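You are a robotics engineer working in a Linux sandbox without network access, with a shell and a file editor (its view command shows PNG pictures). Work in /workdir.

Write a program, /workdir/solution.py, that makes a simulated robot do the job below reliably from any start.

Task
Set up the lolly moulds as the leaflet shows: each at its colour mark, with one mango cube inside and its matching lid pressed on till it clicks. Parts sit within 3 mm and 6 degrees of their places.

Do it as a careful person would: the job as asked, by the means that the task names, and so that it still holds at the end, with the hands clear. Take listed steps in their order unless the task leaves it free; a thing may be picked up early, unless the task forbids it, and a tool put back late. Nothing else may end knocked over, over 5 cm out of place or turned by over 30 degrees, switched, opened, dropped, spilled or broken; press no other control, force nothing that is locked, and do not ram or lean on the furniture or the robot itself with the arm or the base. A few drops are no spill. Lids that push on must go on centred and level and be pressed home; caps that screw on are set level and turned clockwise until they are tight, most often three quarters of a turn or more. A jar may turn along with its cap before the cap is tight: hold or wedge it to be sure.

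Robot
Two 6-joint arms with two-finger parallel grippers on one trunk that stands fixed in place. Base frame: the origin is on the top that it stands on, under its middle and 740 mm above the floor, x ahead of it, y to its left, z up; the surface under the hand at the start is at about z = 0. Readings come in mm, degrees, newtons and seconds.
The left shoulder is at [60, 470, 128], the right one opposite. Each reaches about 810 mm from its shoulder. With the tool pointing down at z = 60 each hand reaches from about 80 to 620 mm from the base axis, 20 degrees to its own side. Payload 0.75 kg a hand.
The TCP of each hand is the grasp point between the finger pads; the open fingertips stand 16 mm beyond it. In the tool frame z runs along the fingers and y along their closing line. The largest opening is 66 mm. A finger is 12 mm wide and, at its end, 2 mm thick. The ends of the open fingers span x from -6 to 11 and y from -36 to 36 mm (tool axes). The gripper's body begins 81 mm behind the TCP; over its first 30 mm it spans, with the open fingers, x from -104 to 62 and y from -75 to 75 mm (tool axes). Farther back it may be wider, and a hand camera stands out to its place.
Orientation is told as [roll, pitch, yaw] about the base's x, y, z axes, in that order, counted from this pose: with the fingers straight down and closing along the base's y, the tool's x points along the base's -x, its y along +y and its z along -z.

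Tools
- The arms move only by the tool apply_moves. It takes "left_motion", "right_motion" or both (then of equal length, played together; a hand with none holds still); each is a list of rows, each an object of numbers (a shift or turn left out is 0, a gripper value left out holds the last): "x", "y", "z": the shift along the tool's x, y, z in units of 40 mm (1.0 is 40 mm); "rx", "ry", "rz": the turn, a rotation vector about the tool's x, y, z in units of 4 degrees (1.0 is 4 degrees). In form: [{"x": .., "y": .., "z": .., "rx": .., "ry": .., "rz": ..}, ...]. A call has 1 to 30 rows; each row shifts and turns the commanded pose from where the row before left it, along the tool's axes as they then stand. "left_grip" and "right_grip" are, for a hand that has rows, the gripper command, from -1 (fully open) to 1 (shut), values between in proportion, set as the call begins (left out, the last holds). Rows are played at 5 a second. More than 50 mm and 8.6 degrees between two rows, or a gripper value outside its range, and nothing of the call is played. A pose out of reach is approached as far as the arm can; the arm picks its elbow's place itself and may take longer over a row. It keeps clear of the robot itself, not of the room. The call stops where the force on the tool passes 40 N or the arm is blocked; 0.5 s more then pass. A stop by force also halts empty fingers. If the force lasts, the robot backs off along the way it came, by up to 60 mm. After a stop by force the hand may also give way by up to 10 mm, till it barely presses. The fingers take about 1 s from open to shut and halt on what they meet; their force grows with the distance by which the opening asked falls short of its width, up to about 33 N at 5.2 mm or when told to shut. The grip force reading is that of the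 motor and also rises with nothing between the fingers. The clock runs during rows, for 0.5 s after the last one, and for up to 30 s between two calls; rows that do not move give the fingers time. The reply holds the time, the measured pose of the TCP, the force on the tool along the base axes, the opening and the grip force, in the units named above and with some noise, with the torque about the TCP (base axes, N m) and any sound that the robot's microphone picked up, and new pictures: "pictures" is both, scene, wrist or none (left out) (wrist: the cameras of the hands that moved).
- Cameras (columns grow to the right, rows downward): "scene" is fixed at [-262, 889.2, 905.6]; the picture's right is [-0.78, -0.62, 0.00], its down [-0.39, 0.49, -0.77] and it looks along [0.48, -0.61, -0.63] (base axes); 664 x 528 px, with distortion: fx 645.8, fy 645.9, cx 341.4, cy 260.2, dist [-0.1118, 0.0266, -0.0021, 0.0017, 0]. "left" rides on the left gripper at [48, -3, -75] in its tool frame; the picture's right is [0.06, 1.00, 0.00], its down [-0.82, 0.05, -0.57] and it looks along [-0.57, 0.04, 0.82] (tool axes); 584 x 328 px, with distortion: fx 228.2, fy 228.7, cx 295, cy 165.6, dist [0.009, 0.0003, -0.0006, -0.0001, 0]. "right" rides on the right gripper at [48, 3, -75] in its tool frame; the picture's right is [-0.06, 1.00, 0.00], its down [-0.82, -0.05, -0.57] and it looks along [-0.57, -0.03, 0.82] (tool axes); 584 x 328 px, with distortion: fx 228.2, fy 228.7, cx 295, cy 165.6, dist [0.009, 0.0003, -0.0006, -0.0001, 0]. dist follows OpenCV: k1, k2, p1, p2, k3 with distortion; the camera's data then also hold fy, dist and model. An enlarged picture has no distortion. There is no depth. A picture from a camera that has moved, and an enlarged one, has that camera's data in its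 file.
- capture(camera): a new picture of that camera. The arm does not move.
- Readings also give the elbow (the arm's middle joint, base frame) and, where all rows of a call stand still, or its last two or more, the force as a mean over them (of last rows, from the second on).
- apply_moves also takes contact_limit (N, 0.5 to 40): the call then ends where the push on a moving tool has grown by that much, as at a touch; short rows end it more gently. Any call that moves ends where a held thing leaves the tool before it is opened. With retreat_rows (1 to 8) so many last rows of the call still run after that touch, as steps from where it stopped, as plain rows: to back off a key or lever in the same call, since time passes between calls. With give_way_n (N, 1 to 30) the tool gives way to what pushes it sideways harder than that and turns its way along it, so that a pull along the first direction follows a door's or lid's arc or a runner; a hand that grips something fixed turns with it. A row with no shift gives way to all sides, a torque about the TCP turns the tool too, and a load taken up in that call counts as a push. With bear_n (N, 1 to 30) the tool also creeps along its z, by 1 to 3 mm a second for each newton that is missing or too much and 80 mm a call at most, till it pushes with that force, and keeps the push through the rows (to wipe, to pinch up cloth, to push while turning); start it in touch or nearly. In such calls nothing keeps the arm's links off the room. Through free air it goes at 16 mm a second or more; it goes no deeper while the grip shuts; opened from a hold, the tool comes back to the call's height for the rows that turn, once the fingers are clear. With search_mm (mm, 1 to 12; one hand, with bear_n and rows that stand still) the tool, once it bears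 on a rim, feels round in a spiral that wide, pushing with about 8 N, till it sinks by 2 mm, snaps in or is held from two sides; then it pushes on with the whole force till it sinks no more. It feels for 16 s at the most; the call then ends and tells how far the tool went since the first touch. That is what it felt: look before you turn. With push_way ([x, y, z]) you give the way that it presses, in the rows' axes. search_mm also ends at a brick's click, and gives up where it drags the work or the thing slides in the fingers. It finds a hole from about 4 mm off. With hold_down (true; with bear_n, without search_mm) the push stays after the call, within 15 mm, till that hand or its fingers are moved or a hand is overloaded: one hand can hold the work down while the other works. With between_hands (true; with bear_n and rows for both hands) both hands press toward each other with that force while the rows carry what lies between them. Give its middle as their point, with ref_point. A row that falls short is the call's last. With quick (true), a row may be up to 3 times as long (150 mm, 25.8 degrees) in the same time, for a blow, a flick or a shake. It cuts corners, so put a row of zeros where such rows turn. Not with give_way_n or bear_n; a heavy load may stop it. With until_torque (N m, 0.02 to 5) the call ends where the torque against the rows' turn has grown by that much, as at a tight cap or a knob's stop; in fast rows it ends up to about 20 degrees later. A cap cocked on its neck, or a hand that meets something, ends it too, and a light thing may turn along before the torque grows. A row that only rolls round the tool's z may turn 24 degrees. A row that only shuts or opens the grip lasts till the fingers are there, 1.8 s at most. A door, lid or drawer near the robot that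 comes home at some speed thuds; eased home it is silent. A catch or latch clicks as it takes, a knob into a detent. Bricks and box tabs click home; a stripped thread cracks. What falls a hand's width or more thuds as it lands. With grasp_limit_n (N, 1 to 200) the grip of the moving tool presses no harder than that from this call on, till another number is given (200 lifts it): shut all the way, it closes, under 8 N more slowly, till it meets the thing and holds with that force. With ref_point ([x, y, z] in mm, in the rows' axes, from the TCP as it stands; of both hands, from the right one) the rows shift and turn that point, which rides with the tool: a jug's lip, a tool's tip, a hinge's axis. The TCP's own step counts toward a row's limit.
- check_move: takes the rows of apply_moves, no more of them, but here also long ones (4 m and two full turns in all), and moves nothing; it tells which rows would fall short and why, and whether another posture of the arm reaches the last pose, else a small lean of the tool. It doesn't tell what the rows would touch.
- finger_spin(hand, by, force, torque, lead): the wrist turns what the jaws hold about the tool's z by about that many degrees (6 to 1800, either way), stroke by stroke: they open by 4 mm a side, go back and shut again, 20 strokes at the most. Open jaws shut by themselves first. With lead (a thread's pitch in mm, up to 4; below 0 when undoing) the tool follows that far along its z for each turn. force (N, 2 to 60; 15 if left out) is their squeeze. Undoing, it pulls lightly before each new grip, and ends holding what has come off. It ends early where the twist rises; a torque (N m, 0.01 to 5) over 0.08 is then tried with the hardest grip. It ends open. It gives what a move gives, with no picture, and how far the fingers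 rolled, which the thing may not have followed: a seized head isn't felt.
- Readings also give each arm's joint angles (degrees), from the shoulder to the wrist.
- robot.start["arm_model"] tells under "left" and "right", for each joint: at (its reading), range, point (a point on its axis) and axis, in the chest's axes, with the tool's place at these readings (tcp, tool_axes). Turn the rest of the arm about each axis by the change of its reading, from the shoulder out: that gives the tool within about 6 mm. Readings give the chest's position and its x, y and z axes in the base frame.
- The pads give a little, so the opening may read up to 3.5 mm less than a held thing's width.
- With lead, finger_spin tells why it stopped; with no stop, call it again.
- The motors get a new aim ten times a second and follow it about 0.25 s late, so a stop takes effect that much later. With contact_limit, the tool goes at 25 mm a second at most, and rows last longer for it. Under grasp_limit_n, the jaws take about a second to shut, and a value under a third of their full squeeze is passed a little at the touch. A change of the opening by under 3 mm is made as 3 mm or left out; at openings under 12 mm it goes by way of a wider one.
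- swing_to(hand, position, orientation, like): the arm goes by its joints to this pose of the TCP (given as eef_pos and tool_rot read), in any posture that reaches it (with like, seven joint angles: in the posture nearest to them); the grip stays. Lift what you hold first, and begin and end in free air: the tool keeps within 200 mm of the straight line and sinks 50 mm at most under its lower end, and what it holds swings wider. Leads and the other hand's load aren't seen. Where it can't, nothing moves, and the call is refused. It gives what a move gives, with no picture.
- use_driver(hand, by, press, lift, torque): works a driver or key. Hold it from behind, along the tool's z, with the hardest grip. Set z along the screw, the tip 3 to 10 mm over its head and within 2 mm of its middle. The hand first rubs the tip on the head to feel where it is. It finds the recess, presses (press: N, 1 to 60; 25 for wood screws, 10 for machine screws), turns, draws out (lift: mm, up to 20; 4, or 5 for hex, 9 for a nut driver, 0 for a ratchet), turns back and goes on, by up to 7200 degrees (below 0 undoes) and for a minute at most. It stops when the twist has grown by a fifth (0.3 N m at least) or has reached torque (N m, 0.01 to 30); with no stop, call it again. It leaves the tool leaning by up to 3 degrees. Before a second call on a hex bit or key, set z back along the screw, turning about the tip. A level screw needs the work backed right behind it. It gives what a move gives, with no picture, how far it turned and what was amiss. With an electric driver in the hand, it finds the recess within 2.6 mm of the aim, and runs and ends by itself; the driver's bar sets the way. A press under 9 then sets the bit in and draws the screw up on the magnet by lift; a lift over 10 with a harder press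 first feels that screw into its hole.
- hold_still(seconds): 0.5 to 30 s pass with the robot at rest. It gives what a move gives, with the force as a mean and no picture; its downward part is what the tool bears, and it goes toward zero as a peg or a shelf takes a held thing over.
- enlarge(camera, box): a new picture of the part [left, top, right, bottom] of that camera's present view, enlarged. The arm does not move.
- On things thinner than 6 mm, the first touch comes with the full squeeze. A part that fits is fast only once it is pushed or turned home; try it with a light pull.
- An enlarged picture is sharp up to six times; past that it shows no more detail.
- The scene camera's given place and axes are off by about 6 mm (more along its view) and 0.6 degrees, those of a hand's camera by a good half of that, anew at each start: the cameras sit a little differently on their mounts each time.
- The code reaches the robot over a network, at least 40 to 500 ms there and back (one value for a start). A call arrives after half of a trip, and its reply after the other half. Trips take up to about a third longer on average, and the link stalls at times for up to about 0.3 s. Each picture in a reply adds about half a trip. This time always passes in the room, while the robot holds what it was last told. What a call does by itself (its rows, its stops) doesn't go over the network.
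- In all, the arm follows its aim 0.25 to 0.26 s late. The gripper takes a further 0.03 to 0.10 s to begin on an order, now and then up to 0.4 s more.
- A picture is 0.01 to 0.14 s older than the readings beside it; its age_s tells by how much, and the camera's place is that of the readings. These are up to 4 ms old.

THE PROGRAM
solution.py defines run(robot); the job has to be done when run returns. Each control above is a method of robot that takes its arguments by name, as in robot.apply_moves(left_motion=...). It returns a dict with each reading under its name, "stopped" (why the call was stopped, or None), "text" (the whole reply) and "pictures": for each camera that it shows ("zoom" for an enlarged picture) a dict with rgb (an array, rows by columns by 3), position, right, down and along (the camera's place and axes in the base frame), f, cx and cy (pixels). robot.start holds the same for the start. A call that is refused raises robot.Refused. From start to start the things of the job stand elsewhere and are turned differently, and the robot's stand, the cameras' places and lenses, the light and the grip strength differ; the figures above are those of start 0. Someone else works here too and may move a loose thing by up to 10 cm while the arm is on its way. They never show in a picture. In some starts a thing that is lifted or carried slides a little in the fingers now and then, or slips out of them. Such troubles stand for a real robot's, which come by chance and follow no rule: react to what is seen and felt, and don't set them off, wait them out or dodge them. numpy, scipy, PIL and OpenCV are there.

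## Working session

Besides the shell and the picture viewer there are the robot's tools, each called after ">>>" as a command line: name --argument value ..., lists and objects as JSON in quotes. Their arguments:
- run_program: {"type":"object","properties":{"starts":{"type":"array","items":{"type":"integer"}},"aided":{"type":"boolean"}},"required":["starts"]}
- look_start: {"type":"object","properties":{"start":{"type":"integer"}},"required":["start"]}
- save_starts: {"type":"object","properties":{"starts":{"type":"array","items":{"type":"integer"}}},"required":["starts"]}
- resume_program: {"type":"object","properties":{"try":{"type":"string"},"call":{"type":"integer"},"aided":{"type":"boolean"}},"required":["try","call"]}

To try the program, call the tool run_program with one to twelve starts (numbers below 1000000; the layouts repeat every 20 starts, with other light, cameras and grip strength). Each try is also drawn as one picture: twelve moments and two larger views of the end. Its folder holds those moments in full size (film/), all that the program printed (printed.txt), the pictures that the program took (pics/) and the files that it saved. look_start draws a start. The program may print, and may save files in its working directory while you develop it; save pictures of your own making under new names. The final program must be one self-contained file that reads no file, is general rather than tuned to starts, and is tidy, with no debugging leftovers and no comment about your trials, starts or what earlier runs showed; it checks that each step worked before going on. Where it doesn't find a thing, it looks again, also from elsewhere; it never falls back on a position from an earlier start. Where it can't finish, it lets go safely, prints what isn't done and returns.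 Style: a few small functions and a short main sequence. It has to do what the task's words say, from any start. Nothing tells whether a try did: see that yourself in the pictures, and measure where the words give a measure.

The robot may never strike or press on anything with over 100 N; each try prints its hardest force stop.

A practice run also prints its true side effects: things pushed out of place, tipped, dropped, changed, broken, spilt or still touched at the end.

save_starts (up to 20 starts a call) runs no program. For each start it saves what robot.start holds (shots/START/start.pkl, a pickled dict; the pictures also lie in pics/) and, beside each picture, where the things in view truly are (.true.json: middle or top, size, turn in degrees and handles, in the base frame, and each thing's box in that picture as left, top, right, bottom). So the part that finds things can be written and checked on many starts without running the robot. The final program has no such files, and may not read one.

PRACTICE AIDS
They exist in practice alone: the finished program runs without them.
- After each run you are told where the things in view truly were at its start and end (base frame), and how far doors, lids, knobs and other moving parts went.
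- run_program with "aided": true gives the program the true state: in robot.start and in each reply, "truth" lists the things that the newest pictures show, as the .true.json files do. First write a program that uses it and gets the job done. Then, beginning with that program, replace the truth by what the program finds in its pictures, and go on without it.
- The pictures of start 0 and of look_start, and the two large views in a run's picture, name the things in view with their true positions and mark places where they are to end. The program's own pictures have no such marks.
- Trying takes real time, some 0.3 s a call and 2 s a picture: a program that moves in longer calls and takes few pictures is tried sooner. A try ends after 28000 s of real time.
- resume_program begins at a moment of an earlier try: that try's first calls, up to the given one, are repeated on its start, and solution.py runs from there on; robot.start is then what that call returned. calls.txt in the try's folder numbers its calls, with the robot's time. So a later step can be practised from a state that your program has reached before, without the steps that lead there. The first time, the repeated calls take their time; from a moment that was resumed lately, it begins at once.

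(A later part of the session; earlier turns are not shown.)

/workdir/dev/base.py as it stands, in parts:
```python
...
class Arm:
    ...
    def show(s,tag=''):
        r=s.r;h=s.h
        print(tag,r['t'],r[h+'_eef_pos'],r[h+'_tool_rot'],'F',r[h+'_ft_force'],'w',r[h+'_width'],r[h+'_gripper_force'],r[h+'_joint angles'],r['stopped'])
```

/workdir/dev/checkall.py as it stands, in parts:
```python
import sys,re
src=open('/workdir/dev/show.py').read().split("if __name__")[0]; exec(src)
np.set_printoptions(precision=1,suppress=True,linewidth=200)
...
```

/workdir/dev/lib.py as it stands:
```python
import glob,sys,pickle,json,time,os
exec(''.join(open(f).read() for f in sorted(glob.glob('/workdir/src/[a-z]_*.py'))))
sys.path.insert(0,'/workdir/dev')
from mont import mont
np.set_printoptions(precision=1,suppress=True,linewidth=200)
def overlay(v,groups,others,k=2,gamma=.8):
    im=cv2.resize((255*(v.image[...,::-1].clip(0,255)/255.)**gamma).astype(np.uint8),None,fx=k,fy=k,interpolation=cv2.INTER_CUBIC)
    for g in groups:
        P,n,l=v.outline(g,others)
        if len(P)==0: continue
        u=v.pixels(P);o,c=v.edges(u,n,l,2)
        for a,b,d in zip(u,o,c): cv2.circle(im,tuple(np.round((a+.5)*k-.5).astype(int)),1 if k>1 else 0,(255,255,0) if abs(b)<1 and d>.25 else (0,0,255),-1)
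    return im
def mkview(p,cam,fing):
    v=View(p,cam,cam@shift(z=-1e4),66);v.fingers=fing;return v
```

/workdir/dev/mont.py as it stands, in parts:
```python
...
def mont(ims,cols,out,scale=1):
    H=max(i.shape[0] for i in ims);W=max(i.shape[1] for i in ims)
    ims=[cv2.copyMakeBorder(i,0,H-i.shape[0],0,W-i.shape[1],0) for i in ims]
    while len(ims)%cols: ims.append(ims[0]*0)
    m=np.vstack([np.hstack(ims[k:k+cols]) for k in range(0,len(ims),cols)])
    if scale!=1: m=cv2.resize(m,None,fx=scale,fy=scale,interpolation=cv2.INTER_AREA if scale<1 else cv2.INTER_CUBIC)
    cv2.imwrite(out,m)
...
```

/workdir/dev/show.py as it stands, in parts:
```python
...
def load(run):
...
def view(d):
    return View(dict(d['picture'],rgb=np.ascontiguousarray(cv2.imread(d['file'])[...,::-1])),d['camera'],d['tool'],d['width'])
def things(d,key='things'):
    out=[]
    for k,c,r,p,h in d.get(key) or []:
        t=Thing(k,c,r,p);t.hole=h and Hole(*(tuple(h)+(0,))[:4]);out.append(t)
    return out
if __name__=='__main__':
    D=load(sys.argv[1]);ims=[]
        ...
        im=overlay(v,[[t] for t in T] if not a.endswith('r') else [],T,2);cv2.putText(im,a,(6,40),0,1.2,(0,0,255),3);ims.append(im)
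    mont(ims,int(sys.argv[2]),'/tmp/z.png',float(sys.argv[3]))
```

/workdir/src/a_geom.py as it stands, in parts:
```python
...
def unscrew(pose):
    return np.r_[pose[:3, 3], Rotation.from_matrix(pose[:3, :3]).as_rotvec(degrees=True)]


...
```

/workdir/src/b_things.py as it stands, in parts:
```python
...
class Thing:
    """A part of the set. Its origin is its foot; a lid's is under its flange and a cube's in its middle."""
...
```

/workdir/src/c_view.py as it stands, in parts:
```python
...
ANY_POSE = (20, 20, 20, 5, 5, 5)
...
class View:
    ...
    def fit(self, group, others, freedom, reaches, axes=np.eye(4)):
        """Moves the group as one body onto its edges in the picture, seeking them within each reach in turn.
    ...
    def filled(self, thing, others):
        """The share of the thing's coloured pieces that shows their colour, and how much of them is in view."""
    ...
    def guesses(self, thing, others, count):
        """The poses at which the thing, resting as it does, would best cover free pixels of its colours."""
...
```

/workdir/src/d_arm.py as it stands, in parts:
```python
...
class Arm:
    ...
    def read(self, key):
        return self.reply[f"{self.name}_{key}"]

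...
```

>>> run_program --starts '[28,26,40,43,44,45,46,47,49,50,51,52]' --aided true

```text
start 28: the program ran to its end; ended at 1928 s after 1127 calls; force stops 0; side effects: none; picture: runs/021_start28/film.png
truly, at the start (base frame, mm): lolly stand middle [375.0, 45.0, 26.0], turned 81.0 degrees; lolly mould middle [383.0, 330.0, 45.0], turned -90.0 degrees; mango cube middle [250.0, 385.0, 17.0], turned -90.0 degrees; lolly mould middle [468.0, 330.0, 45.0], turned -90.0 degrees; mango cube middle [292.0, 385.0, 17.0], turned -90.0 degrees; lolly mould middle [383.0, 250.0, 45.0], turned -90.0 degrees; mango cube middle [250.0, 330.0, 17.0], turned -90.0 degrees; lolly mould middle [496.0, 261.0, 45.0], turned 176.0 degrees; mango cube middle [292.0, 330.0, 17.0], turned -90.0 degrees; lolly mould middle [383.0, 410.0, 45.0], turned -90.0 degrees; mango cube middle [250.0, 275.0, 17.0], turned -90.0 degrees; lolly mould middle [468.0, 410.0, 45.0], turned -90.0 degrees; mango cube middle [292.0, 275.0, 17.0], turned -90.0 degrees; stick lid middle [395.0, -196.0, 55.0], turned -80.0 degrees; stick lid middle [306.0, -211.0, 55.0], turned -80.0 degrees; stick lid middle [421.0, -354.0, 55.0], turned -80.0 degrees
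truly, at the end (base frame, mm): lolly stand middle [375.0, 46.0, 26.0], turned 81.0 degrees; lolly mould middle [329.0, -17.0, 48.0], turned -127.0 degrees; lolly mould middle [398.0, -27.0, 48.0], turned -129.0 degrees; lolly mould middle [410.0, 42.0, 48.0], turned -111.0 degrees; lolly mould middle [341.0, 53.0, 48.0], turned -87.0 degrees; lolly mould middle [353.0, 121.0, 48.0], turned -117.0 degrees; lolly mould middle [420.0, 109.0, 48.0], turned -129.0 degrees; mango cube middle [340.0, 51.0, 20.0], turned 156.0 degrees; stick lid middle [329.0, -17.0, 89.0], turned -99.0 degrees; stick lid middle [398.0, -27.0, 89.0], turned -99.0 degrees; stick lid middle [341.0, 53.0, 89.0], turned -99.0 degrees; stick lid middle [410.0, 42.0, 89.0], turned 81.0 degrees; stick lid middle [353.0, 121.0, 89.0], turned -95.0 degrees; stick lid middle [420.0, 109.0, 89.0], turned 80.0 degrees; napkin middle [351.0, 657.0, 18.0], its own corners [[315.0, 611.0, 1.0], [266.0, 679.0, 15.0], [380.0, 758.0, 1.0], [467.0, 547.0, 1.0]], 32% lying open; fruit dish middle [271.0, 330.0, 10.0], turned -90.0 degrees
{'touch': 36, 'relay': 1}
calls 1127 looks 129 real 1774 cpu 100

start 26: the program ran to its end; ended at 1878 s after 1207 calls; force stops 0; side effects: none; picture: runs/021_start26/film.png
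truly, at the start (base frame, mm): lolly stand middle [274.0, -114.0, 26.0], turned -149.0 degrees; lolly mould middle [319.0, 177.0, 45.0], turned -89.0 degrees; mango cube middle [186.0, 231.0, 17.0], turned -89.0 degrees; lolly mould middle [404.0, 178.0, 45.0], turned -89.0 degrees; mango cube middle [228.0, 231.0, 17.0], turned -89.0 degrees; lolly mould middle [319.0, 97.0, 45.0], turned -89.0 degrees; mango cube middle [186.0, 176.0, 17.0], turned -89.0 degrees; lolly mould middle [404.0, 98.0, 45.0], turned -89.0 degrees; mango cube middle [228.0, 176.0, 17.0], turned -89.0 degrees; lolly mould middle [318.0, 257.0, 45.0], turned -89.0 degrees; mango cube middle [187.0, 121.0, 17.0], turned -89.0 degrees; lolly mould middle [403.0, 258.0, 45.0], turned -89.0 degrees; mango cube middle [229.0, 121.0, 17.0], turned -89.0 degrees; stick lid middle [344.0, -365.0, 55.0], turned -89.0 degrees; stick lid middle [254.0, -367.0, 55.0], turned -89.0 degrees; stick lid middle [346.0, -525.0, 55.0], turned -89.0 degrees
truly, at the end (base frame, mm): lolly stand middle [274.0, -114.0, 26.0], turned -149.0 degrees; lolly mould middle [351.0, -108.0, 48.0], turned -101.0 degrees; lolly mould middle [315.0, -49.0, 48.0], turned -131.0 degrees; mango cube middle [351.0, -106.0, 20.0], turned 12.0 degrees; lolly mould middle [292.0, -144.0, 48.0], turned -95.0 degrees; lolly mould middle [256.0, -85.0, 48.0], turned -122.0 degrees; lolly mould middle [231.0, -179.0, 48.0], turned -144.0 degrees; mango cube middle [314.0, -44.0, 20.0], turned -107.0 degrees; lolly mould middle [195.0, -120.0, 48.0], turned -132.0 degrees; mango cube middle [252.0, -83.0, 20.0], turned -105.0 degrees; stick lid middle [351.0, -108.0, 89.0], turned -149.0 degrees; stick lid middle [315.0, -49.0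, 89.0], turned -150.0 degrees; stick lid middle [292.0, -144.0, 89.0], turned 31.0 degrees; stick lid middle [256.0, -85.0, 89.0], turned 30.0 degrees; stick lid middle [231.0, -179.0, 89.0], turned -149.0 degrees; stick lid middle [195.0, -120.0, 89.0], turned -149.0 degrees
{'put': 2, 'stand': 7, 'touch': 45}
calls 1207 looks 137 real 1759 cpu 98

start 40: the program ran to its end; ended at 2199 s after 1827 calls; force stops 0; side effects: none; picture: runs/021_start40/film.png
truly, at the start (base frame, mm): lolly stand middle [348.0, 37.0, 26.0], turned -126.0 degrees; lolly mould middle [383.0, 330.0, 45.0], turned -90.0 degrees; mango cube middle [250.0, 385.0, 17.0], turned -90.0 degrees; lolly mould middle [468.0, 330.0, 45.0], turned -90.0 degrees; mango cube middle [292.0, 385.0, 17.0], turned -90.0 degrees; lolly mould middle [383.0, 250.0, 45.0], turned -90.0 degrees; mango cube middle [250.0, 330.0, 17.0], turned -90.0 degrees; lolly mould middle [467.0, 236.0, 45.0], turned 91.0 degrees; mango cube middle [292.0, 330.0, 17.0], turned -90.0 degrees; lolly mould middle [383.0, 410.0, 45.0], turned -90.0 degrees; mango cube middle [250.0, 275.0, 17.0], turned -90.0 degrees; lolly mould middle [468.0, 410.0, 45.0], turned -90.0 degrees; mango cube middle [292.0, 275.0, 17.0], turned -90.0 degrees; stick lid middle [377.0, -195.0, 55.0], turned -73.0 degrees; stick lid middle [290.0, -221.0, 55.0], turned -73.0 degrees; stick lid middle [423.0, -348.0, 55.0], turned -73.0 degrees
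truly, at the end (base frame, mm): lolly stand middle [348.0, 36.0, 26.0], turned -125.0 degrees; lolly mould middle [416.0, 74.0, 48.0], turned 149.0 degrees; lolly mould middle [360.0, 113.0, 48.0], turned -105.0 degrees; lolly mould middle [319.0, 56.0, 48.0], turned -149.0 degrees; lolly mould middle [375.0, 17.0, 48.0], turned 45.0 degrees; mango cube middle [415.0, 71.0, 20.0], turned 35.0 degrees; lolly mould middle [279.0, -1.0, 48.0], turned -145.0 degrees; lolly mould middle [335.0, -41.0, 48.0], turned -148.0 degrees; mango cube middle [320.0, 57.0, 20.0], turned -157.0 degrees; stick lid middle [416.0, 74.0, 89.0], turned -125.0 degrees; stick lid middle [360.0, 113.0, 89.0], turned 56.0 degrees; stick lid middle [319.0, 56.0, 89.0], turned -124.0 degrees; stick lid middle [375.0, 17.0, 89.0], turned -125.0 degrees; stick lid middle [335.0, -41.0, 89.0], turned -125.0 degrees; stick lid middle [279.0, -1.0, 89.0], turned -125.0 degrees; napkin middle [351.0, 657.0, 18.0], its own corners [[315.0, 611.0, 1.0], [265.0, 679.0, 15.0], [380.0, 758.0, 1.0], [467.0, 548.0, 1.0]], 32% lying open
{'put': 3, 'touch': 98}
calls 1827 looks 121 real 2294 cpu 81

start 43: the program ran to its end; ended at 1501 s after 853 calls; force stops 0; side effects: none; picture: runs/021_start43/film.png
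truly, at the start (base frame, mm): lolly stand middle [337.0, -68.0, 26.0], turned 3.0 degrees; lolly mould middle [383.0, 230.0, 45.0], turned -90.0 degrees; mango cube middle [250.0, 285.0, 17.0], turned -90.0 degrees; lolly mould middle [468.0, 230.0, 45.0], turned -90.0 degrees; mango cube middle [292.0, 285.0, 17.0], turned -90.0 degrees; lolly mould middle [383.0, 150.0, 45.0], turned -90.0 degrees; mango cube middle [250.0, 230.0, 17.0], turned -90.0 degrees; lolly mould middle [468.0, 150.0, 45.0], turned -90.0 degrees; mango cube middle [292.0, 230.0, 17.0], turned -90.0 degrees; lolly mould middle [383.0, 310.0, 45.0], turned -90.0 degrees; mango cube middle [250.0, 175.0, 17.0], turned -90.0 degrees; lolly mould middle [468.0, 310.0, 45.0], turned -90.0 degrees; mango cube middle [292.0, 175.0, 17.0], turned -90.0 degrees; stick lid middle [434.0, -312.0, 55.0], turned -106.0 degrees; stick lid middle [347.0, -288.0, 55.0], turned -106.0 degrees; stick lid middle [390.0, -466.0, 55.0], turned -106.0 degrees
truly, at the end (base frame, mm): lolly stand middle [336.0, -68.0, 26.0], turned 3.0 degrees; lolly mould middle [264.0, -36.0, 48.0], turned -93.0 degrees; lolly mould middle [268.0, -107.0, 48.0], turned -123.0 degrees; lolly mould middle [334.0, -32.0, 48.0], turned -88.0 degrees; lolly mould middle [338.0, -102.0, 48.0], turned -140.0 degrees; mango cube middle [266.0, -107.0, 20.0], turned -100.0 degrees; lolly mould middle [404.0, -30.0, 48.0], turned -128.0 degrees; mango cube middle [335.0, -32.0, 20.0], turned -151.0 degrees; lolly mould middle [408.0, -99.0, 48.0], turned -123.0 degrees; mango cube middle [268.0, -34.0, 24.0], turned -82.0 degrees; stick lid middle [268.0, -107.0, 89.0], turned -176.0 degrees; stick lid middle [264.0, -36.0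, 89.0], turned -177.0 degrees; stick lid middle [338.0, -102.0, 89.0], turned -176.0 degrees; stick lid middle [334.0, -32.0, 89.0], turned -177.0 degrees; stick lid middle [408.0, -99.0, 89.0], turned -177.0 degrees; stick lid middle [404.0, -30.0, 89.0], turned 3.0 degrees
{'touch': 7}
calls 853 looks 138 real 1352 cpu 127

start 44: the program ran to its end; ended at 3056 s after 1520 calls; force stops 0; side effects: none; picture: runs/021_start44/film.png
truly, at the start (base frame, mm): lolly stand middle [377.0, -56.0, 26.0], turned -159.0 degrees; lolly mould middle [383.0, 230.0, 45.0], turned -90.0 degrees; mango cube middle [250.0, 285.0, 17.0], turned -90.0 degrees; lolly mould middle [468.0, 230.0, 45.0], turned -90.0 degrees; mango cube middle [292.0, 285.0, 17.0], turned -90.0 degrees; lolly mould middle [383.0, 150.0, 45.0], turned -90.0 degrees; mango cube middle [250.0, 230.0, 17.0], turned -90.0 degrees; lolly mould middle [449.0, 158.0, 45.0], turned 10.0 degrees; mango cube middle [292.0, 230.0, 17.0], turned -90.0 degrees; lolly mould middle [383.0, 310.0, 45.0], turned -90.0 degrees; mango cube middle [250.0, 175.0, 17.0], turned -90.0 degrees; lolly mould middle [468.0, 310.0, 45.0], turned -90.0 degrees; mango cube middle [292.0, 175.0, 17.0], turned -90.0 degrees; stick lid middle [429.0, -309.0, 55.0], turned -95.0 degrees; stick lid middle [339.0, -301.0, 55.0], turned -95.0 degrees; stick lid middle [415.0, -468.0, 55.0], turned -95.0 degrees
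truly, at the end (base frame, mm): lolly stand middle [376.0, -56.0, 26.0], turned -160.0 degrees; lolly mould middle [454.0, -65.0, 48.0], turned -161.0 degrees; mango cube middle [250.0, 285.0, 17.0], turned -90.0 degrees; lolly mould middle [430.0, 2.0, 48.0], turned -122.0 degrees; mango cube middle [292.0, 285.0, 17.0], turned -90.0 degrees; lolly mould middle [246.0, 27.0, 21.0], turned -84.0 degrees; mango cube middle [250.0, 230.0, 17.0], turned -90.0 degrees; lolly mould middle [389.0, -88.0, 48.0], turned -27.0 degrees; mango cube middle [292.0, 230.0, 17.0], turned -90.0 degrees; lolly mould middle [299.0, -46.0, 48.0], turned -136.0 degrees; mango cube middle [250.0, 175.0, 17.0], turned -90.0 degrees; lolly mould middle [321.0, -113.0, 48.0], turned -143.0 degrees; mango cube middle [292.0, 175.0, 17.0], turned -90.0 degrees; stick lid middle [429.0, -309.0, 55.0], turned -95.0 degrees; stick lid middle [339.0, -301.0, 55.0], turned -95.0 degrees; stick lid middle [415.0, -468.0, 55.0], turned -95.0 degrees
Not done: the moulds at these marks, and the steps after them: orange, orange.
{'put': 1, 'check': 25, 'appr': 3}
calls 1520 looks 391 real 2073 cpu 101

start 45: the program ran to its end; ended at 1521 s after 1010 calls; force stops 0; side effects: none; picture: runs/021_start45/film.png
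truly, at the start (base frame, mm): lolly stand middle [326.0, -56.0, 26.0], turned -3.0 degrees; lolly mould middle [378.0, 247.0, 45.0], turned -88.0 degrees; mango cube middle [244.0, 296.0, 17.0], turned -88.0 degrees; lolly mould middle [463.0, 250.0, 45.0], turned -88.0 degrees; mango cube middle [285.0, 298.0, 17.0], turned -88.0 degrees; lolly mould middle [381.0, 167.0, 45.0], turned -88.0 degrees; mango cube middle [246.0, 241.0, 17.0], turned -88.0 degrees; lolly mould middle [495.0, 158.0, 45.0], turned 82.0 degrees; mango cube middle [288.0, 243.0, 17.0], turned -88.0 degrees; lolly mould middle [375.0, 327.0, 45.0], turned -88.0 degrees; mango cube middle [248.0, 186.0, 17.0], turned -88.0 degrees; lolly mould middle [460.0, 330.0, 45.0], turned -88.0 degrees; mango cube middle [290.0, 188.0, 17.0], turned -88.0 degrees; stick lid middle [404.0, -266.0, 55.0], turned -77.0 degrees; stick lid middle [316.0, -287.0, 55.0], turned -77.0 degrees; stick lid middle [441.0, -421.0, 55.0], turned -77.0 degrees
truly, at the end (base frame, mm): lolly stand middle [327.0, -55.0, 26.0], turned -2.0 degrees; lolly mould middle [256.0, -86.0, 48.0], turned 73.0 degrees; lolly mould middle [258.0, -17.0, 48.0], turned -107.0 degrees; lolly mould middle [325.0, -89.0, 48.0], turned -97.0 degrees; mango cube middle [256.0, -89.0, 20.0], turned -180.0 degrees; lolly mould middle [330.0, -20.0, 48.0], turned 38.0 degrees; lolly mould middle [400.0, -23.0, 48.0], turned -131.0 degrees; mango cube middle [329.0, -20.0, 20.0], turned 107.0 degrees; lolly mould middle [396.0, -94.0, 48.0], turned -136.0 degrees; mango cube middle [262.0, -16.0, 21.0], turned 102.0 degrees; stick lid middle [256.0, -86.0, 89.0], turned 178.0 degrees; stick lid middle [258.0, -17.0, 89.0], turned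 179.0 degrees; stick lid middle [325.0, -89.0, 89.0], turned -3.0 degrees; stick lid middle [330.0, -20.0, 89.0], turned 178.0 degrees; stick lid middle [396.0, -94.0, 89.0], turned 179.0 degrees; stick lid middle [400.0, -23.0, 89.0], turned -2.0 degrees
{'touch': 31}
calls 1010 looks 117 real 1424 cpu 72

start 46: the program ran to its end; ended at 1492 s after 1049 calls; force stops 0; side effects: none; picture: runs/021_start46/film.png
truly, at the start (base frame, mm): lolly stand middle [274.0, -114.0, 26.0], turned -149.0 degrees; lolly mould middle [319.0, 177.0, 45.0], turned -89.0 degrees; mango cube middle [186.0, 231.0, 17.0], turned -89.0 degrees; lolly mould middle [404.0, 178.0, 45.0], turned -89.0 degrees; mango cube middle [228.0, 231.0, 17.0], turned -89.0 degrees; lolly mould middle [319.0, 97.0, 45.0], turned -89.0 degrees; mango cube middle [186.0, 176.0, 17.0], turned -89.0 degrees; lolly mould middle [404.0, 98.0, 45.0], turned -89.0 degrees; mango cube middle [228.0, 176.0, 17.0], turned -89.0 degrees; lolly mould middle [318.0, 257.0, 45.0], turned -89.0 degrees; mango cube middle [187.0, 121.0, 17.0], turned -89.0 degrees; lolly mould middle [403.0, 258.0, 45.0], turned -89.0 degrees; mango cube middle [229.0, 121.0, 17.0], turned -89.0 degrees; stick lid middle [344.0, -365.0, 55.0], turned -89.0 degrees; stick lid middle [254.0, -367.0, 55.0], turned -89.0 degrees; stick lid middle [346.0, -525.0, 55.0], turned -89.0 degrees
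truly, at the end (base frame, mm): lolly stand middle [274.0, -114.0, 26.0], turned -149.0 degrees; lolly mould middle [353.0, -109.0, 48.0], turned -96.0 degrees; lolly mould middle [316.0, -48.0, 48.0], turned -105.0 degrees; lolly mould middle [293.0, -143.0, 48.0], turned -101.0 degrees; lolly mould middle [256.0, -84.0, 48.0], turned 94.0 degrees; mango cube middle [352.0, -106.0, 20.0], turned -87.0 degrees; lolly mould middle [232.0, -179.0, 48.0], turned -140.0 degrees; mango cube middle [315.0, -47.0, 19.0], turned 153.0 degrees; lolly mould middle [195.0, -120.0, 48.0], turned -129.0 degrees; mango cube middle [257.0, -87.0, 20.0], turned -172.0 degrees; stick lid middle [353.0, -109.0, 89.0], turned -149.0 degrees; stick lid middle [316.0, -48.0, 89.0], turned -150.0 degrees; stick lid middle [293.0, -143.0, 89.0], turned 30.0 degrees; stick lid middle [256.0, -84.0, 89.0], turned 30.0 degrees; stick lid middle [232.0, -179.0, 89.0], turned -148.0 degrees; stick lid middle [195.0, -120.0, 89.0], turned -149.0 degrees
{'put': 1, 'touch': 31}
calls 1049 looks 131 real 1428 cpu 95

start 47: the program ran to its end; ended at 1841 s after 1505 calls; force stops 0; side effects: none; picture: runs/021_start47/film.png
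truly, at the start (base frame, mm): lolly stand middle [357.0, -18.0, 26.0], turned -5.0 degrees; lolly mould middle [381.0, 297.0, 45.0], turned -90.0 degrees; mango cube middle [249.0, 351.0, 17.0], turned -90.0 degrees; lolly mould middle [466.0, 297.0, 45.0], turned -90.0 degrees; mango cube middle [291.0, 351.0, 17.0], turned -90.0 degrees; lolly mould middle [381.0, 217.0, 45.0], turned -90.0 degrees; mango cube middle [249.0, 296.0, 17.0], turned -90.0 degrees; lolly mould middle [466.0, 217.0, 45.0], turned -90.0 degrees; mango cube middle [291.0, 296.0, 17.0], turned -90.0 degrees; lolly mould middle [381.0, 377.0, 45.0], turned -90.0 degrees; mango cube middle [249.0, 241.0, 17.0], turned -90.0 degrees; lolly mould middle [466.0, 377.0, 45.0], turned -90.0 degrees; mango cube middle [291.0, 241.0, 17.0], turned -90.0 degrees; stick lid middle [417.0, -261.0, 55.0], turned -90.0 degrees; stick lid middle [327.0, -260.0, 55.0], turned -90.0 degrees; stick lid middle [416.0, -421.0, 55.0], turned -90.0 degrees
truly, at the end (base frame, mm): lolly stand middle [357.0, -18.0, 26.0], turned -5.0 degrees; lolly mould middle [291.0, 22.0, 48.0], turned -115.0 degrees; lolly mould middle [285.0, -46.0, 48.0], turned -112.0 degrees; lolly mould middle [354.0, -52.0, 48.0], turned -126.0 degrees; mango cube middle [285.0, -48.0, 20.0], turned 173.0 degrees; lolly mould middle [361.0, 18.0, 48.0], turned 128.0 degrees; lolly mould middle [431.0, 11.0, 48.0], turned -125.0 degrees; mango cube middle [294.0, 24.0, 20.0], turned 137.0 degrees; lolly mould middle [425.0, -59.0, 48.0], turned -129.0 degrees; mango cube middle [360.0, 14.0, 20.0], turned -49.0 degrees; stick lid middle [285.0, -46.0, 89.0], turned 176.0 degrees; stick lid middle [291.0, 22.0, 89.0], turned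 -5.0 degrees; stick lid middle [354.0, -52.0, 89.0], turned 175.0 degrees; stick lid middle [361.0, 18.0, 89.0], turned -3.0 degrees; stick lid middle [431.0, 11.0, 89.0], turned 175.0 degrees; stick lid middle [425.0, -59.0, 89.0], turned 176.0 degrees
{'put': 2, 'stand': 6, 'touch': 72}
calls 1505 looks 118 real 1898 cpu 77

start 49: the program ran to its end; ended at 1782 s after 1217 calls; force stops 0; side effects: none; picture: runs/021_start49/film.png
truly, at the start (base frame, mm): lolly stand middle [367.0, -72.0, 26.0], turned -87.0 degrees; lolly mould middle [368.0, 248.0, 45.0], turned -88.0 degrees; mango cube middle [234.0, 297.0, 17.0], turned -88.0 degrees; lolly mould middle [453.0, 251.0, 45.0], turned -88.0 degrees; mango cube middle [276.0, 299.0, 17.0], turned -88.0 degrees; lolly mould middle [371.0, 168.0, 45.0], turned -88.0 degrees; mango cube middle [236.0, 242.0, 17.0], turned -88.0 degrees; lolly mould middle [456.0, 171.0, 45.0], turned -88.0 degrees; mango cube middle [278.0, 244.0, 17.0], turned -88.0 degrees; lolly mould middle [365.0, 328.0, 45.0], turned -88.0 degrees; mango cube middle [238.0, 187.0, 17.0], turned -88.0 degrees; lolly mould middle [450.0, 331.0, 45.0], turned -88.0 degrees; mango cube middle [280.0, 189.0, 17.0], turned -88.0 degrees; stick lid middle [406.0, -271.0, 55.0], turned -81.0 degrees; stick lid middle [317.0, -285.0, 55.0], turned -81.0 degrees; stick lid middle [430.0, -430.0, 55.0], turned -81.0 degrees
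truly, at the end (base frame, mm): lolly stand middle [365.0, -74.0, 26.0], turned -86.0 degrees; lolly mould middle [396.0, -2.0, 48.0], turned 104.0 degrees; lolly mould middle [326.0, -7.0, 48.0], turned -103.0 degrees; lolly mould middle [400.0, -71.0, 48.0], turned -77.0 degrees; mango cube middle [329.0, -81.0, 20.0], turned 99.0 degrees; lolly mould middle [331.0, -77.0, 48.0], turned -99.0 degrees; lolly mould middle [335.0, -147.0, 48.0], turned -148.0 degrees; mango cube middle [325.0, -4.0, 19.0], turned -148.0 degrees; lolly mould middle [404.0, -141.0, 48.0], turned -48.0 degrees; mango cube middle [398.0, -1.0, 20.0], turned -165.0 degrees; stick lid middle [326.0, -7.0, 89.0], turned -87.0 degrees; stick lid middle [396.0, -2.0, 89.0], turned 94.0 degrees; stick lid middle [400.0, -71.0, 89.0], turned 95.0 degrees; stick lid middle [331.0, -77.0, 89.0], turned 95.0 degrees; stick lid middle [404.0, -141.0, 89.0], turned -86.0 degrees; stick lid middle [335.0, -147.0, 89.0], turned -86.0 degrees
{'put': 2, 'touch': 48}
calls 1217 looks 120 real 1727 cpu 80

start 50: the program ran to its end; ended at 1285 s after 868 calls; force stops 0; side effects: none; picture: runs/021_start50/film.png
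truly, at the start (base frame, mm): lolly stand middle [347.0, -76.0, 26.0], turned -10.0 degrees; lolly mould middle [376.0, 274.0, 45.0], turned -166.0 degrees; mango cube middle [250.0, 335.0, 17.0], turned -90.0 degrees; lolly mould middle [468.0, 280.0, 45.0], turned -90.0 degrees; mango cube middle [292.0, 335.0, 17.0], turned -90.0 degrees; lolly mould middle [383.0, 200.0, 45.0], turned -90.0 degrees; mango cube middle [250.0, 280.0, 17.0], turned -90.0 degrees; lolly mould middle [468.0, 200.0, 45.0], turned -90.0 degrees; mango cube middle [292.0, 280.0, 17.0], turned -90.0 degrees; lolly mould middle [383.0, 360.0, 45.0], turned -90.0 degrees; mango cube middle [250.0, 225.0, 17.0], turned -90.0 degrees; lolly mould middle [468.0, 360.0, 45.0], turned -90.0 degrees; mango cube middle [292.0, 225.0, 17.0], turned -90.0 degrees; stick lid middle [386.0, -261.0, 55.0], turned -79.0 degrees; stick lid middle [298.0, -279.0, 55.0], turned -79.0 degrees; stick lid middle [417.0, -418.0, 55.0], turned -79.0 degrees
truly, at the end (base frame, mm): lolly stand middle [347.0, -75.0, 26.0], turned -10.0 degrees; lolly mould middle [271.0, -96.0, 48.0], turned 155.0 degrees; lolly mould middle [285.0, -28.0, 48.0], turned -125.0 degrees; lolly mould middle [353.0, -39.0, 48.0], turned 95.0 degrees; mango cube middle [271.0, -94.0, 19.0], turned 79.0 degrees; lolly mould middle [341.0, -108.0, 48.0], turned -147.0 degrees; lolly mould middle [410.0, -120.0, 48.0], turned -148.0 degrees; mango cube middle [281.0, -30.0, 20.0], turned 72.0 degrees; lolly mould middle [423.0, -52.0, 48.0], turned -132.0 degrees; mango cube middle [353.0, -42.0, 20.0], turned 175.0 degrees; stick lid middle [271.0, -96.0, 89.0], turned 168.0 degrees; stick lid middle [285.0, -28.0, 89.0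], turned 170.0 degrees; stick lid middle [353.0, -39.0, 89.0], turned -10.0 degrees; stick lid middle [341.0, -108.0, 89.0], turned -10.0 degrees; stick lid middle [410.0, -120.0, 89.0], turned 170.0 degrees; stick lid middle [423.0, -52.0, 89.0], turned -11.0 degrees
{'put': 2, 'touch': 14}
calls 868 looks 121 real 1246 cpu 81

start 51: the program ran to its end; ended at 524 s after 211 calls; force stops 0; side effects: none; picture: runs/021_start51/film.png
truly, at the start (base frame, mm): lolly stand middle [378.0, -102.0, 26.0], turned -169.0 degrees; lolly mould middle [371.0, 194.0, 45.0], turned -86.0 degrees; mango cube middle [235.0, 239.0, 17.0], turned -86.0 degrees; lolly mould middle [455.0, 200.0, 45.0], turned -86.0 degrees; mango cube middle [277.0, 242.0, 17.0], turned -86.0 degrees; lolly mould middle [376.0, 114.0, 45.0], turned -86.0 degrees; mango cube middle [238.0, 184.0, 17.0], turned -86.0 degrees; lolly mould middle [449.0, 105.0, 45.0], turned 173.0 degrees; mango cube middle [280.0, 187.0, 17.0], turned -86.0 degrees; lolly mould middle [365.0, 274.0, 45.0], turned -86.0 degrees; mango cube middle [242.0, 129.0, 17.0], turned -86.0 degrees; lolly mould middle [450.0, 279.0, 45.0], turned -86.0 degrees; mango cube middle [284.0, 132.0, 17.0], turned -86.0 degrees; stick lid middle [422.0, -349.0, 55.0], turned -93.0 degrees; stick lid middle [332.0, -345.0, 55.0], turned -93.0 degrees; stick lid middle [414.0, -509.0, 55.0], turned -93.0 degrees
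truly, at the end (base frame, mm): lolly stand middle [378.0, -102.0, 26.0], turned -169.0 degrees; lolly mould middle [371.0, 194.0, 45.0], turned -86.0 degrees; mango cube middle [235.0, 239.0, 17.0], turned -86.0 degrees; lolly mould middle [455.0, 200.0, 45.0], turned -86.0 degrees; mango cube middle [277.0, 242.0, 17.0], turned -86.0 degrees; lolly mould middle [376.0, 114.0, 45.0], turned -86.0 degrees; mango cube middle [238.0, 184.0, 17.0], turned -86.0 degrees; lolly mould middle [449.0, 105.0, 45.0], turned 173.0 degrees; mango cube middle [280.0, 187.0, 17.0], turned -86.0 degrees; lolly mould middle [365.0, 274.0, 45.0], turned -86.0 degrees; mango cube middle [242.0, 129.0, 17.0], turned -86.0 degrees; lolly mould middle [450.0, 279.0, 45.0], turned -86.0 degrees; mango cube middle [284.0, 132.0, 17.0], turned -86.0 degrees; stick lid middle [422.0, -349.0, 55.0], turned -93.0 degrees; stick lid middle [332.0, -345.0, 55.0], turned -93.0 degrees; stick lid middle [414.0, -509.0, 55.0], turned -93.0 degrees
Nothing is done: the stand could not be found and measured.
{}
calls 211 looks 65 real 626 cpu 136

start 52: the program ran to its end; ended at 1745 s after 1052 calls; force stops 0; side effects: none; picture: runs/021_start52/film.png
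truly, at the start (base frame, mm): lolly stand middle [381.0, 7.0, 26.0], turned 17.0 degrees; lolly mould middle [378.0, 344.0, 45.0], turned -88.0 degrees; mango cube middle [244.0, 395.0, 17.0], turned -88.0 degrees; lolly mould middle [463.0, 347.0, 45.0], turned -88.0 degrees; mango cube middle [286.0, 396.0, 17.0], turned -88.0 degrees; lolly mould middle [380.0, 264.0, 45.0], turned -88.0 degrees; mango cube middle [246.0, 340.0, 17.0], turned -88.0 degrees; lolly mould middle [465.0, 267.0, 45.0], turned -88.0 degrees; mango cube middle [288.0, 341.0, 17.0], turned -88.0 degrees; lolly mould middle [376.0, 424.0, 45.0], turned -88.0 degrees; mango cube middle [247.0, 285.0, 17.0], turned -88.0 degrees; lolly mould middle [461.0, 427.0, 45.0], turned -88.0 degrees; mango cube middle [289.0, 286.0, 17.0], turned -88.0 degrees; stick lid middle [400.0, -209.0, 55.0], turned -93.0 degrees; stick lid middle [310.0, -205.0, 55.0], turned -93.0 degrees; stick lid middle [393.0, -369.0, 55.0], turned -93.0 degrees
truly, at the end (base frame, mm): lolly stand middle [381.0, 6.0, 26.0], turned 17.0 degrees; lolly mould middle [324.0, -46.0, 48.0], turned 83.0 degrees; lolly mould middle [304.0, 21.0, 48.0], turned -73.0 degrees; mango cube middle [459.0, -9.0, 20.0], turned -48.0 degrees; lolly mould middle [390.0, -26.0, 48.0], turned -85.0 degrees; lolly mould middle [370.0, 40.0, 48.0], turned -39.0 degrees; lolly mould middle [457.0, -8.0, 48.0], turned -130.0 degrees; mango cube middle [368.0, 39.0, 19.0], turned 84.0 degrees; stick lid middle [324.0, -46.0, 89.0], turned -163.0 degrees; stick lid middle [304.0, 21.0, 89.0], turned -163.0 degrees; stick lid middle [439.0, 59.0, 89.0], turned 16.0 degrees; napkin middle [351.0, 657.0, 18.0], its own corners [[315.0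, 611.0, 1.0], [265.0, 679.0, 15.0], [380.0, 758.0, 1.0], [467.0, 548.0, 1.0]], 32% lying open; fruit dish middle [266.0, 341.0, 10.0], turned -88.0 degrees; lolly mould tray middle [358.0, 344.0, 8.0], turned -88.0 degrees; lolly lid tray middle [351.0, -287.0, 25.0], turned -92.0 degrees
{'touch': 29, 'relay': 1}
calls 1052 looks 121 real 1622 cpu 76
```

```bash
cd /workdir; grep -n -E "put.*False|thud|STOP|LOST|approach.*None" runs/021_start44/log.txt | cut -c1-200 | head; echo; grep -v -E "^\[[0-9]+\]   [lr] n" runs/021_start51/log.txt | grep -v look | cut -c1-200 | head -30
```

```text
344:[394] put (left <[391.4 -88.7  82. ] az-54 t34> H0,35,o,0) -> False
999:[1175] approach (mould H0,-35,o,0) -> None
1133:[1347] approach (mould H0,35,o,0) -> None
1267:[1519] approach (mould H0,-35,o,0) -> None

[4] TRUE stand [378.0, -102.0] -169.0
[4] update +gmould@[458. 232.  45.] +gmould@[368. 223.  45.] +omould@[451. 128.  45.] +omould@[374. 136.  46.] +pmould@[452. 323.  45.]
[7] update +wstand@[376. -86.  31.] +pmould@[370. 324.  45.] +mcube@[283. 161.  16.] +mcube@[238. 157.  16.] +mcube@[273. 283.  16.] +mcube@[228. 278.  16.] +mcube@[278. 222.  16.] +mcube@[233. 217.  
[71] calibrate (wstand@[ 378. -108.   26.]) -> False
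[75] update +wstand@[376. -90.  31.] +gmould@[458. 232.  45.] +gmould@[368. 224.  45.] +omould@[451. 129.  45.] +omould@[374. 136.  45.] +pmould@[452. 323.  45.]
[139] calibrate (wstand@[ 377. -109.   26.]) -> False
[143] update +gmould@[458. 232.  45.] +gmould@[369. 224.  45.] +omould@[451. 129.  45.] +omould@[374. 136.  45.] +pmould@[453. 325.  45.]
[146] update +wstand@[376. -86.  30.] +pmould@[369. 322.  45.] +mcube@[282. 160.  16.] +mcube@[237. 156.  16.] +mcube@[278. 221.  16.] +mcube@[233. 216.  16.] +mcube@[228. 277.  16.] +mcube@[273. 283.
[210] calibrate (wstand@[ 377. -108.   26.]) -> False
```

```bash
cd /workdir; cat > /tmp/t10.py <<'E'
import sys,re
src=open('/workdir/dev/show.py').read().split("if __name__")[0]; exec(src)
D=load('021_start51');ims=[]
st=[t for t in things(D['views'][22],'things')+things(D['views'][21],'things') if t.kind=='stand'][0]
for k in range(2,22):
    d=D['views'][k];v=view(d);seen=Thing('stand','white',st.rest);res=[]
    for seen.pose in [st.pose]+v.guesses(seen,[],4):
        sc,_=v.fit([seen],[],ANY_POSE,(10,10,8,6,5,4,3,3,0,0));res.append((round(float(sc),2),round(float(v.filled(seen,[])[0]),2),seen.pose))
    b=max(res,key=lambda r:r[0]);seen.pose=b[2]
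    print(k,d['arm'],[r[:2] for r in res],unscrew(inv(st.pose)@b[2]))
    im=overlay(v,[[seen]],[seen],1);cv2.putText(im,str(k),(6,30),0,1,(0,0,255),2);ims.append(im)
mont(ims[:4]+ims[10:14]+[ims[17]],3,'/tmp/z.png',.9)
E
python3 /tmp/t10.py
```

```text
2 right [(1.0, 0.66), (1.0, 0.66), (0.24, 0.5), (0.2, 0.44), (0.22, 0.51)] [-0.4  1.2  0.1 -1.3  1.4  0. ]
3 right [(1.0, 0.74), (1.0, 0.74), (0.22, 0.32), (0.27, 0.28), (0.29, 0.68)] [ 9.4  4.2 -4.9 -0.4 -0.2  0.3]
4 right [(1.0, 0.8), (1.0, 0.8), (0.14, 0.2), (0.22, 0.3), (0.16, 0.24)] [ 9.9 11.1 -6.   0.3 -0.1 -0.1]
5 right [(1.0, 0.65), (1.0, 0.66), (0.18, 0.72), (0.42, 0.49), (0.18, 0.25)] [11.7  8.8 -5.1  0.5 -0.4 -0.5]
6 right [(0.98, 0.4), (0.18, 0.41), (0.19, 0.53), (0.19, 0.37), (0.27, 0.57)] [ 9.8  7.1 -5.1  0.2 -0.4 -0.7]
7 right [(0.99, 0.73), (0.2, 0.36), (0.19, 0.3), (0.16, 0.3), (0.22, 0.27)] [ 9.9  8.3 -4.9  0.2 -0.3 -0.4]
8 right [(1.0, 0.8), (1.0, 0.8), (0.23, 0.36), (0.27, 0.35), (0.24, 0.32)] [ 9.5  7.8 -4.7 -0.1 -0.4 -0.6]
9 right [(1.0, 0.69), (1.0, 0.69), (0.19, 0.32), (0.11, 0.4), (0.32, 0.36)] [ 9.4  7.5 -4.7 -0.3 -0.7 -0.6]
10 right [(1.0, 0.65), (1.0, 0.66), (0.13, 0.32), (0.15, 0.35), (0.17, 0.6)] [ 9.3  7.6 -4.8 -0.3 -0.6 -0.8]
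11 right [(0.52, 0.27), (0.28, 0.23), (0.23, 0.41), (0.21, 0.5), (0.26, 0.18)] [19.  10.7  3.1  2.6 -2.1 -5.2]
12 left [(0.39, 0.35), (0.24, 0.52), (0.16, 0.19), (0.2, 0.33), (0.14, 0.2)] [ -3.5  11.8 -12.5   8.8  -3.1  -1.2]
13 left [(0.99, 0.7)] [  0.7   1.9 -21.3  -2.8  -1.1  -1.1]
14 left [(0.98, 0.83), (0.12, 0.65), (0.09, 0.37), (0.35, 0.39), (0.14, 0.33)] [ -7.1  -3.  -22.8  -2.3  -0.6  -0.3]
15 left [(0.9, 0.58), (0.22, 0.3), (0.12, 0.33), (0.16, 0.43), (0.18, 0.48)] [-20.5  -1.4 -20.6  -1.9   0.4   0.9]
16 left [(1.0, 0.39), (0.17, 0.37), (0.24, 0.17), (0.24, 0.56), (0.15, 0.33)] [  5.   13.1 -14.9  -1.7  -1.7  -2. ]
17 left [(0.99, 0.59), (0.3, 0.38), (0.26, 0.32), (0.26, 0.32), (0.25, 0.24)] [-12.8   2.1 -20.2  -2.8  -1.4  -0.3]
18 left [(0.99, 0.67), (0.21, 0.49), (0.15, 0.42), (0.18, 0.49), (0.15, 0.15)] [ 1.5 17.9 -6.3  0.6 -0.4 -2.8]
19 left [(0.3, 0.0), (0.12, 0.58), (0.16, 0.37), (0.15, 0.31), (0.23, 0.63)] [ 2.1  8.6 -3.   1.2 -0.2 -2.5]
20 left [(0.51, 0.4), (0.99, 0.56), (0.18, 0.43), (0.17, 0.26), (0.15, 0.32)] [ 3.7 21.2 -2.9  0.3 -0.2 -2.2]
21 left [(1.0, 0.59), (0.27, 0.51), (0.26, 0.64), (0.28, 0.51), (0.27, 0.2)] [ 2.  18.  -4.2 -0.3 -0.4 -2.4]
```

View /tmp/z.png

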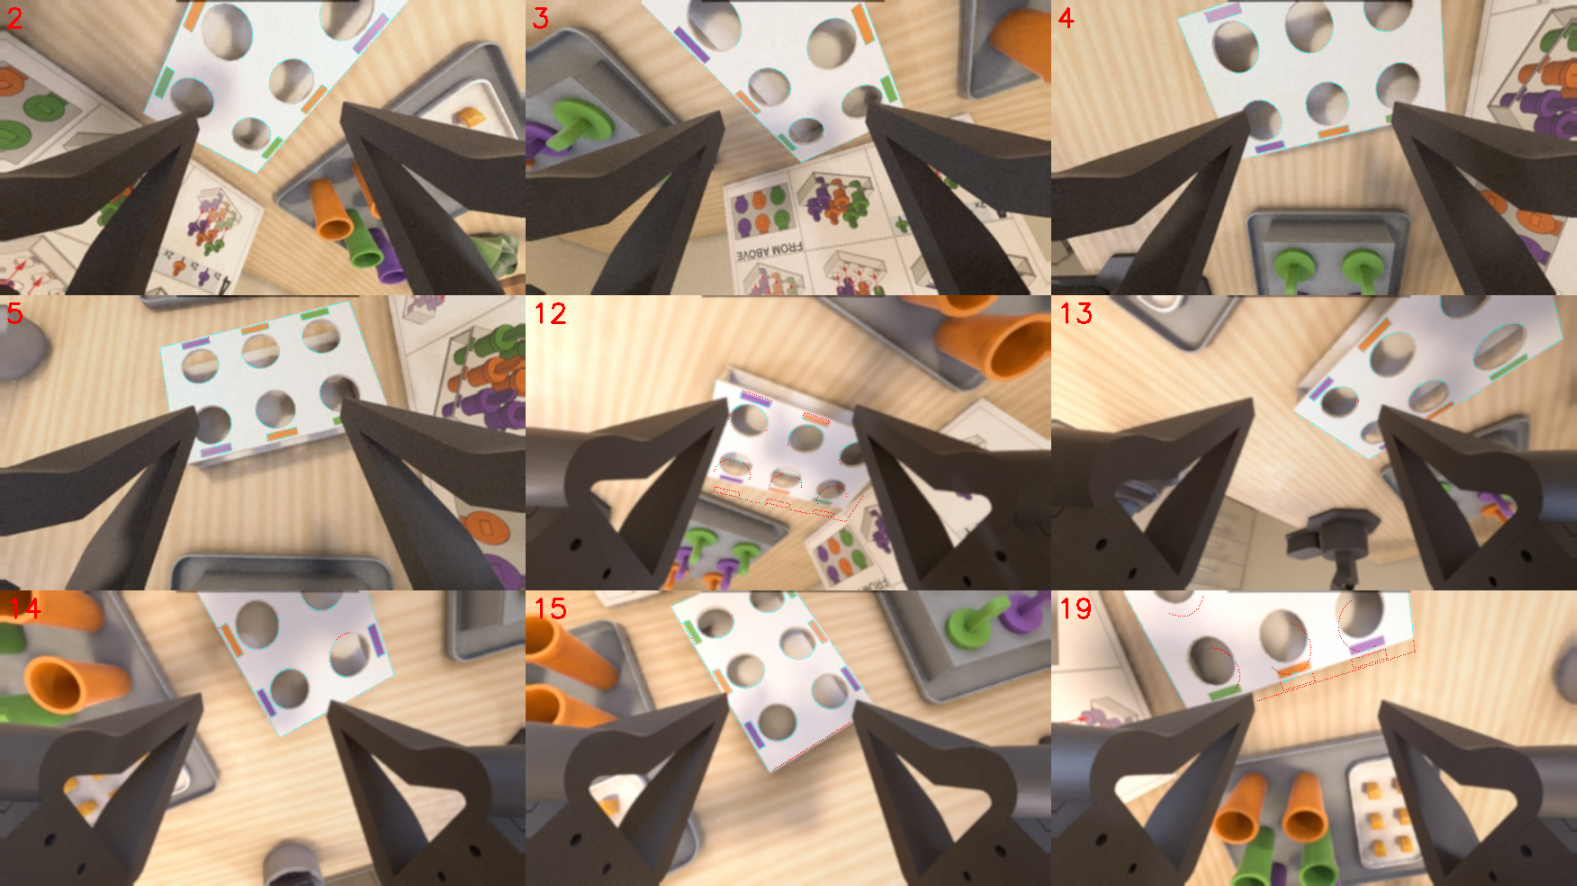

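```bash
cd /workdir; grep -E "^\[[0-9]+\] (put|check|take|update|approach)" runs/021_start44/log.txt | sed -E 's/<[^>]*>//g' | cut -c1-150 | sed -n '1,60p' | awk -F'[][]' '$2>100 && $2<420'
```

```text
[101] update +mcube@[294. 175.  16.] +mcube@[294. 286.  16.] +mcube@[294. 231.  16.] +mcube@[252. 230.  16.] +mcube@[252. 286.  16.] +mcube@[252. 175.
[136] update +olid@[ 417. -468.   59.]
[140] update ~omould@[385. 150.  45.][-0.2 -4.   1.4]
[140] approach (mould H-70,35,g,0) -> (left gmould@[384. 231.  46.]  )
[152] take (left gmould@[383. 231.  90.]  ) -> True
[167] put (left  H-70,35,g,0) -> True
[174] check (mould H-70,35,g,0 False) -> True
[178] update ~omould@[452. 158.  44.][ 0.7 -4.2  0.2]
[178] approach (mould H0,35,o,0) -> (left omould@[384. 150.  46.]  )
[190] take (left omould@[384. 151.  87.]  ) -> True
[205] put (left  H0,35,o,0) -> True
[212] check (mould H0,35,o,0 False) -> False
[355] check (mould H-70,-35,g,0) -> False
[358] check (mould H0,-35,o,0) -> False
[361] check (mould H0,35,o,0) -> False
[366] check (mould H70,-35,p,0) -> False
[371] check (mould H70,35,p,0) -> False
[374] update ~omould@[450. 159.  46.][-2.6  1.1  2. ]
[374] approach (mould H0,35,o,0) -> (left omould@[450. 159.  46.]  )
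[386] take (left omould@[449. 159.  88.]  ) -> True
[394] put (left  H0,35,o,0) -> False
[410] put (left  H0,35,o,0) -> True
[417] check (mould H0,35,o,0 False) -> False
```

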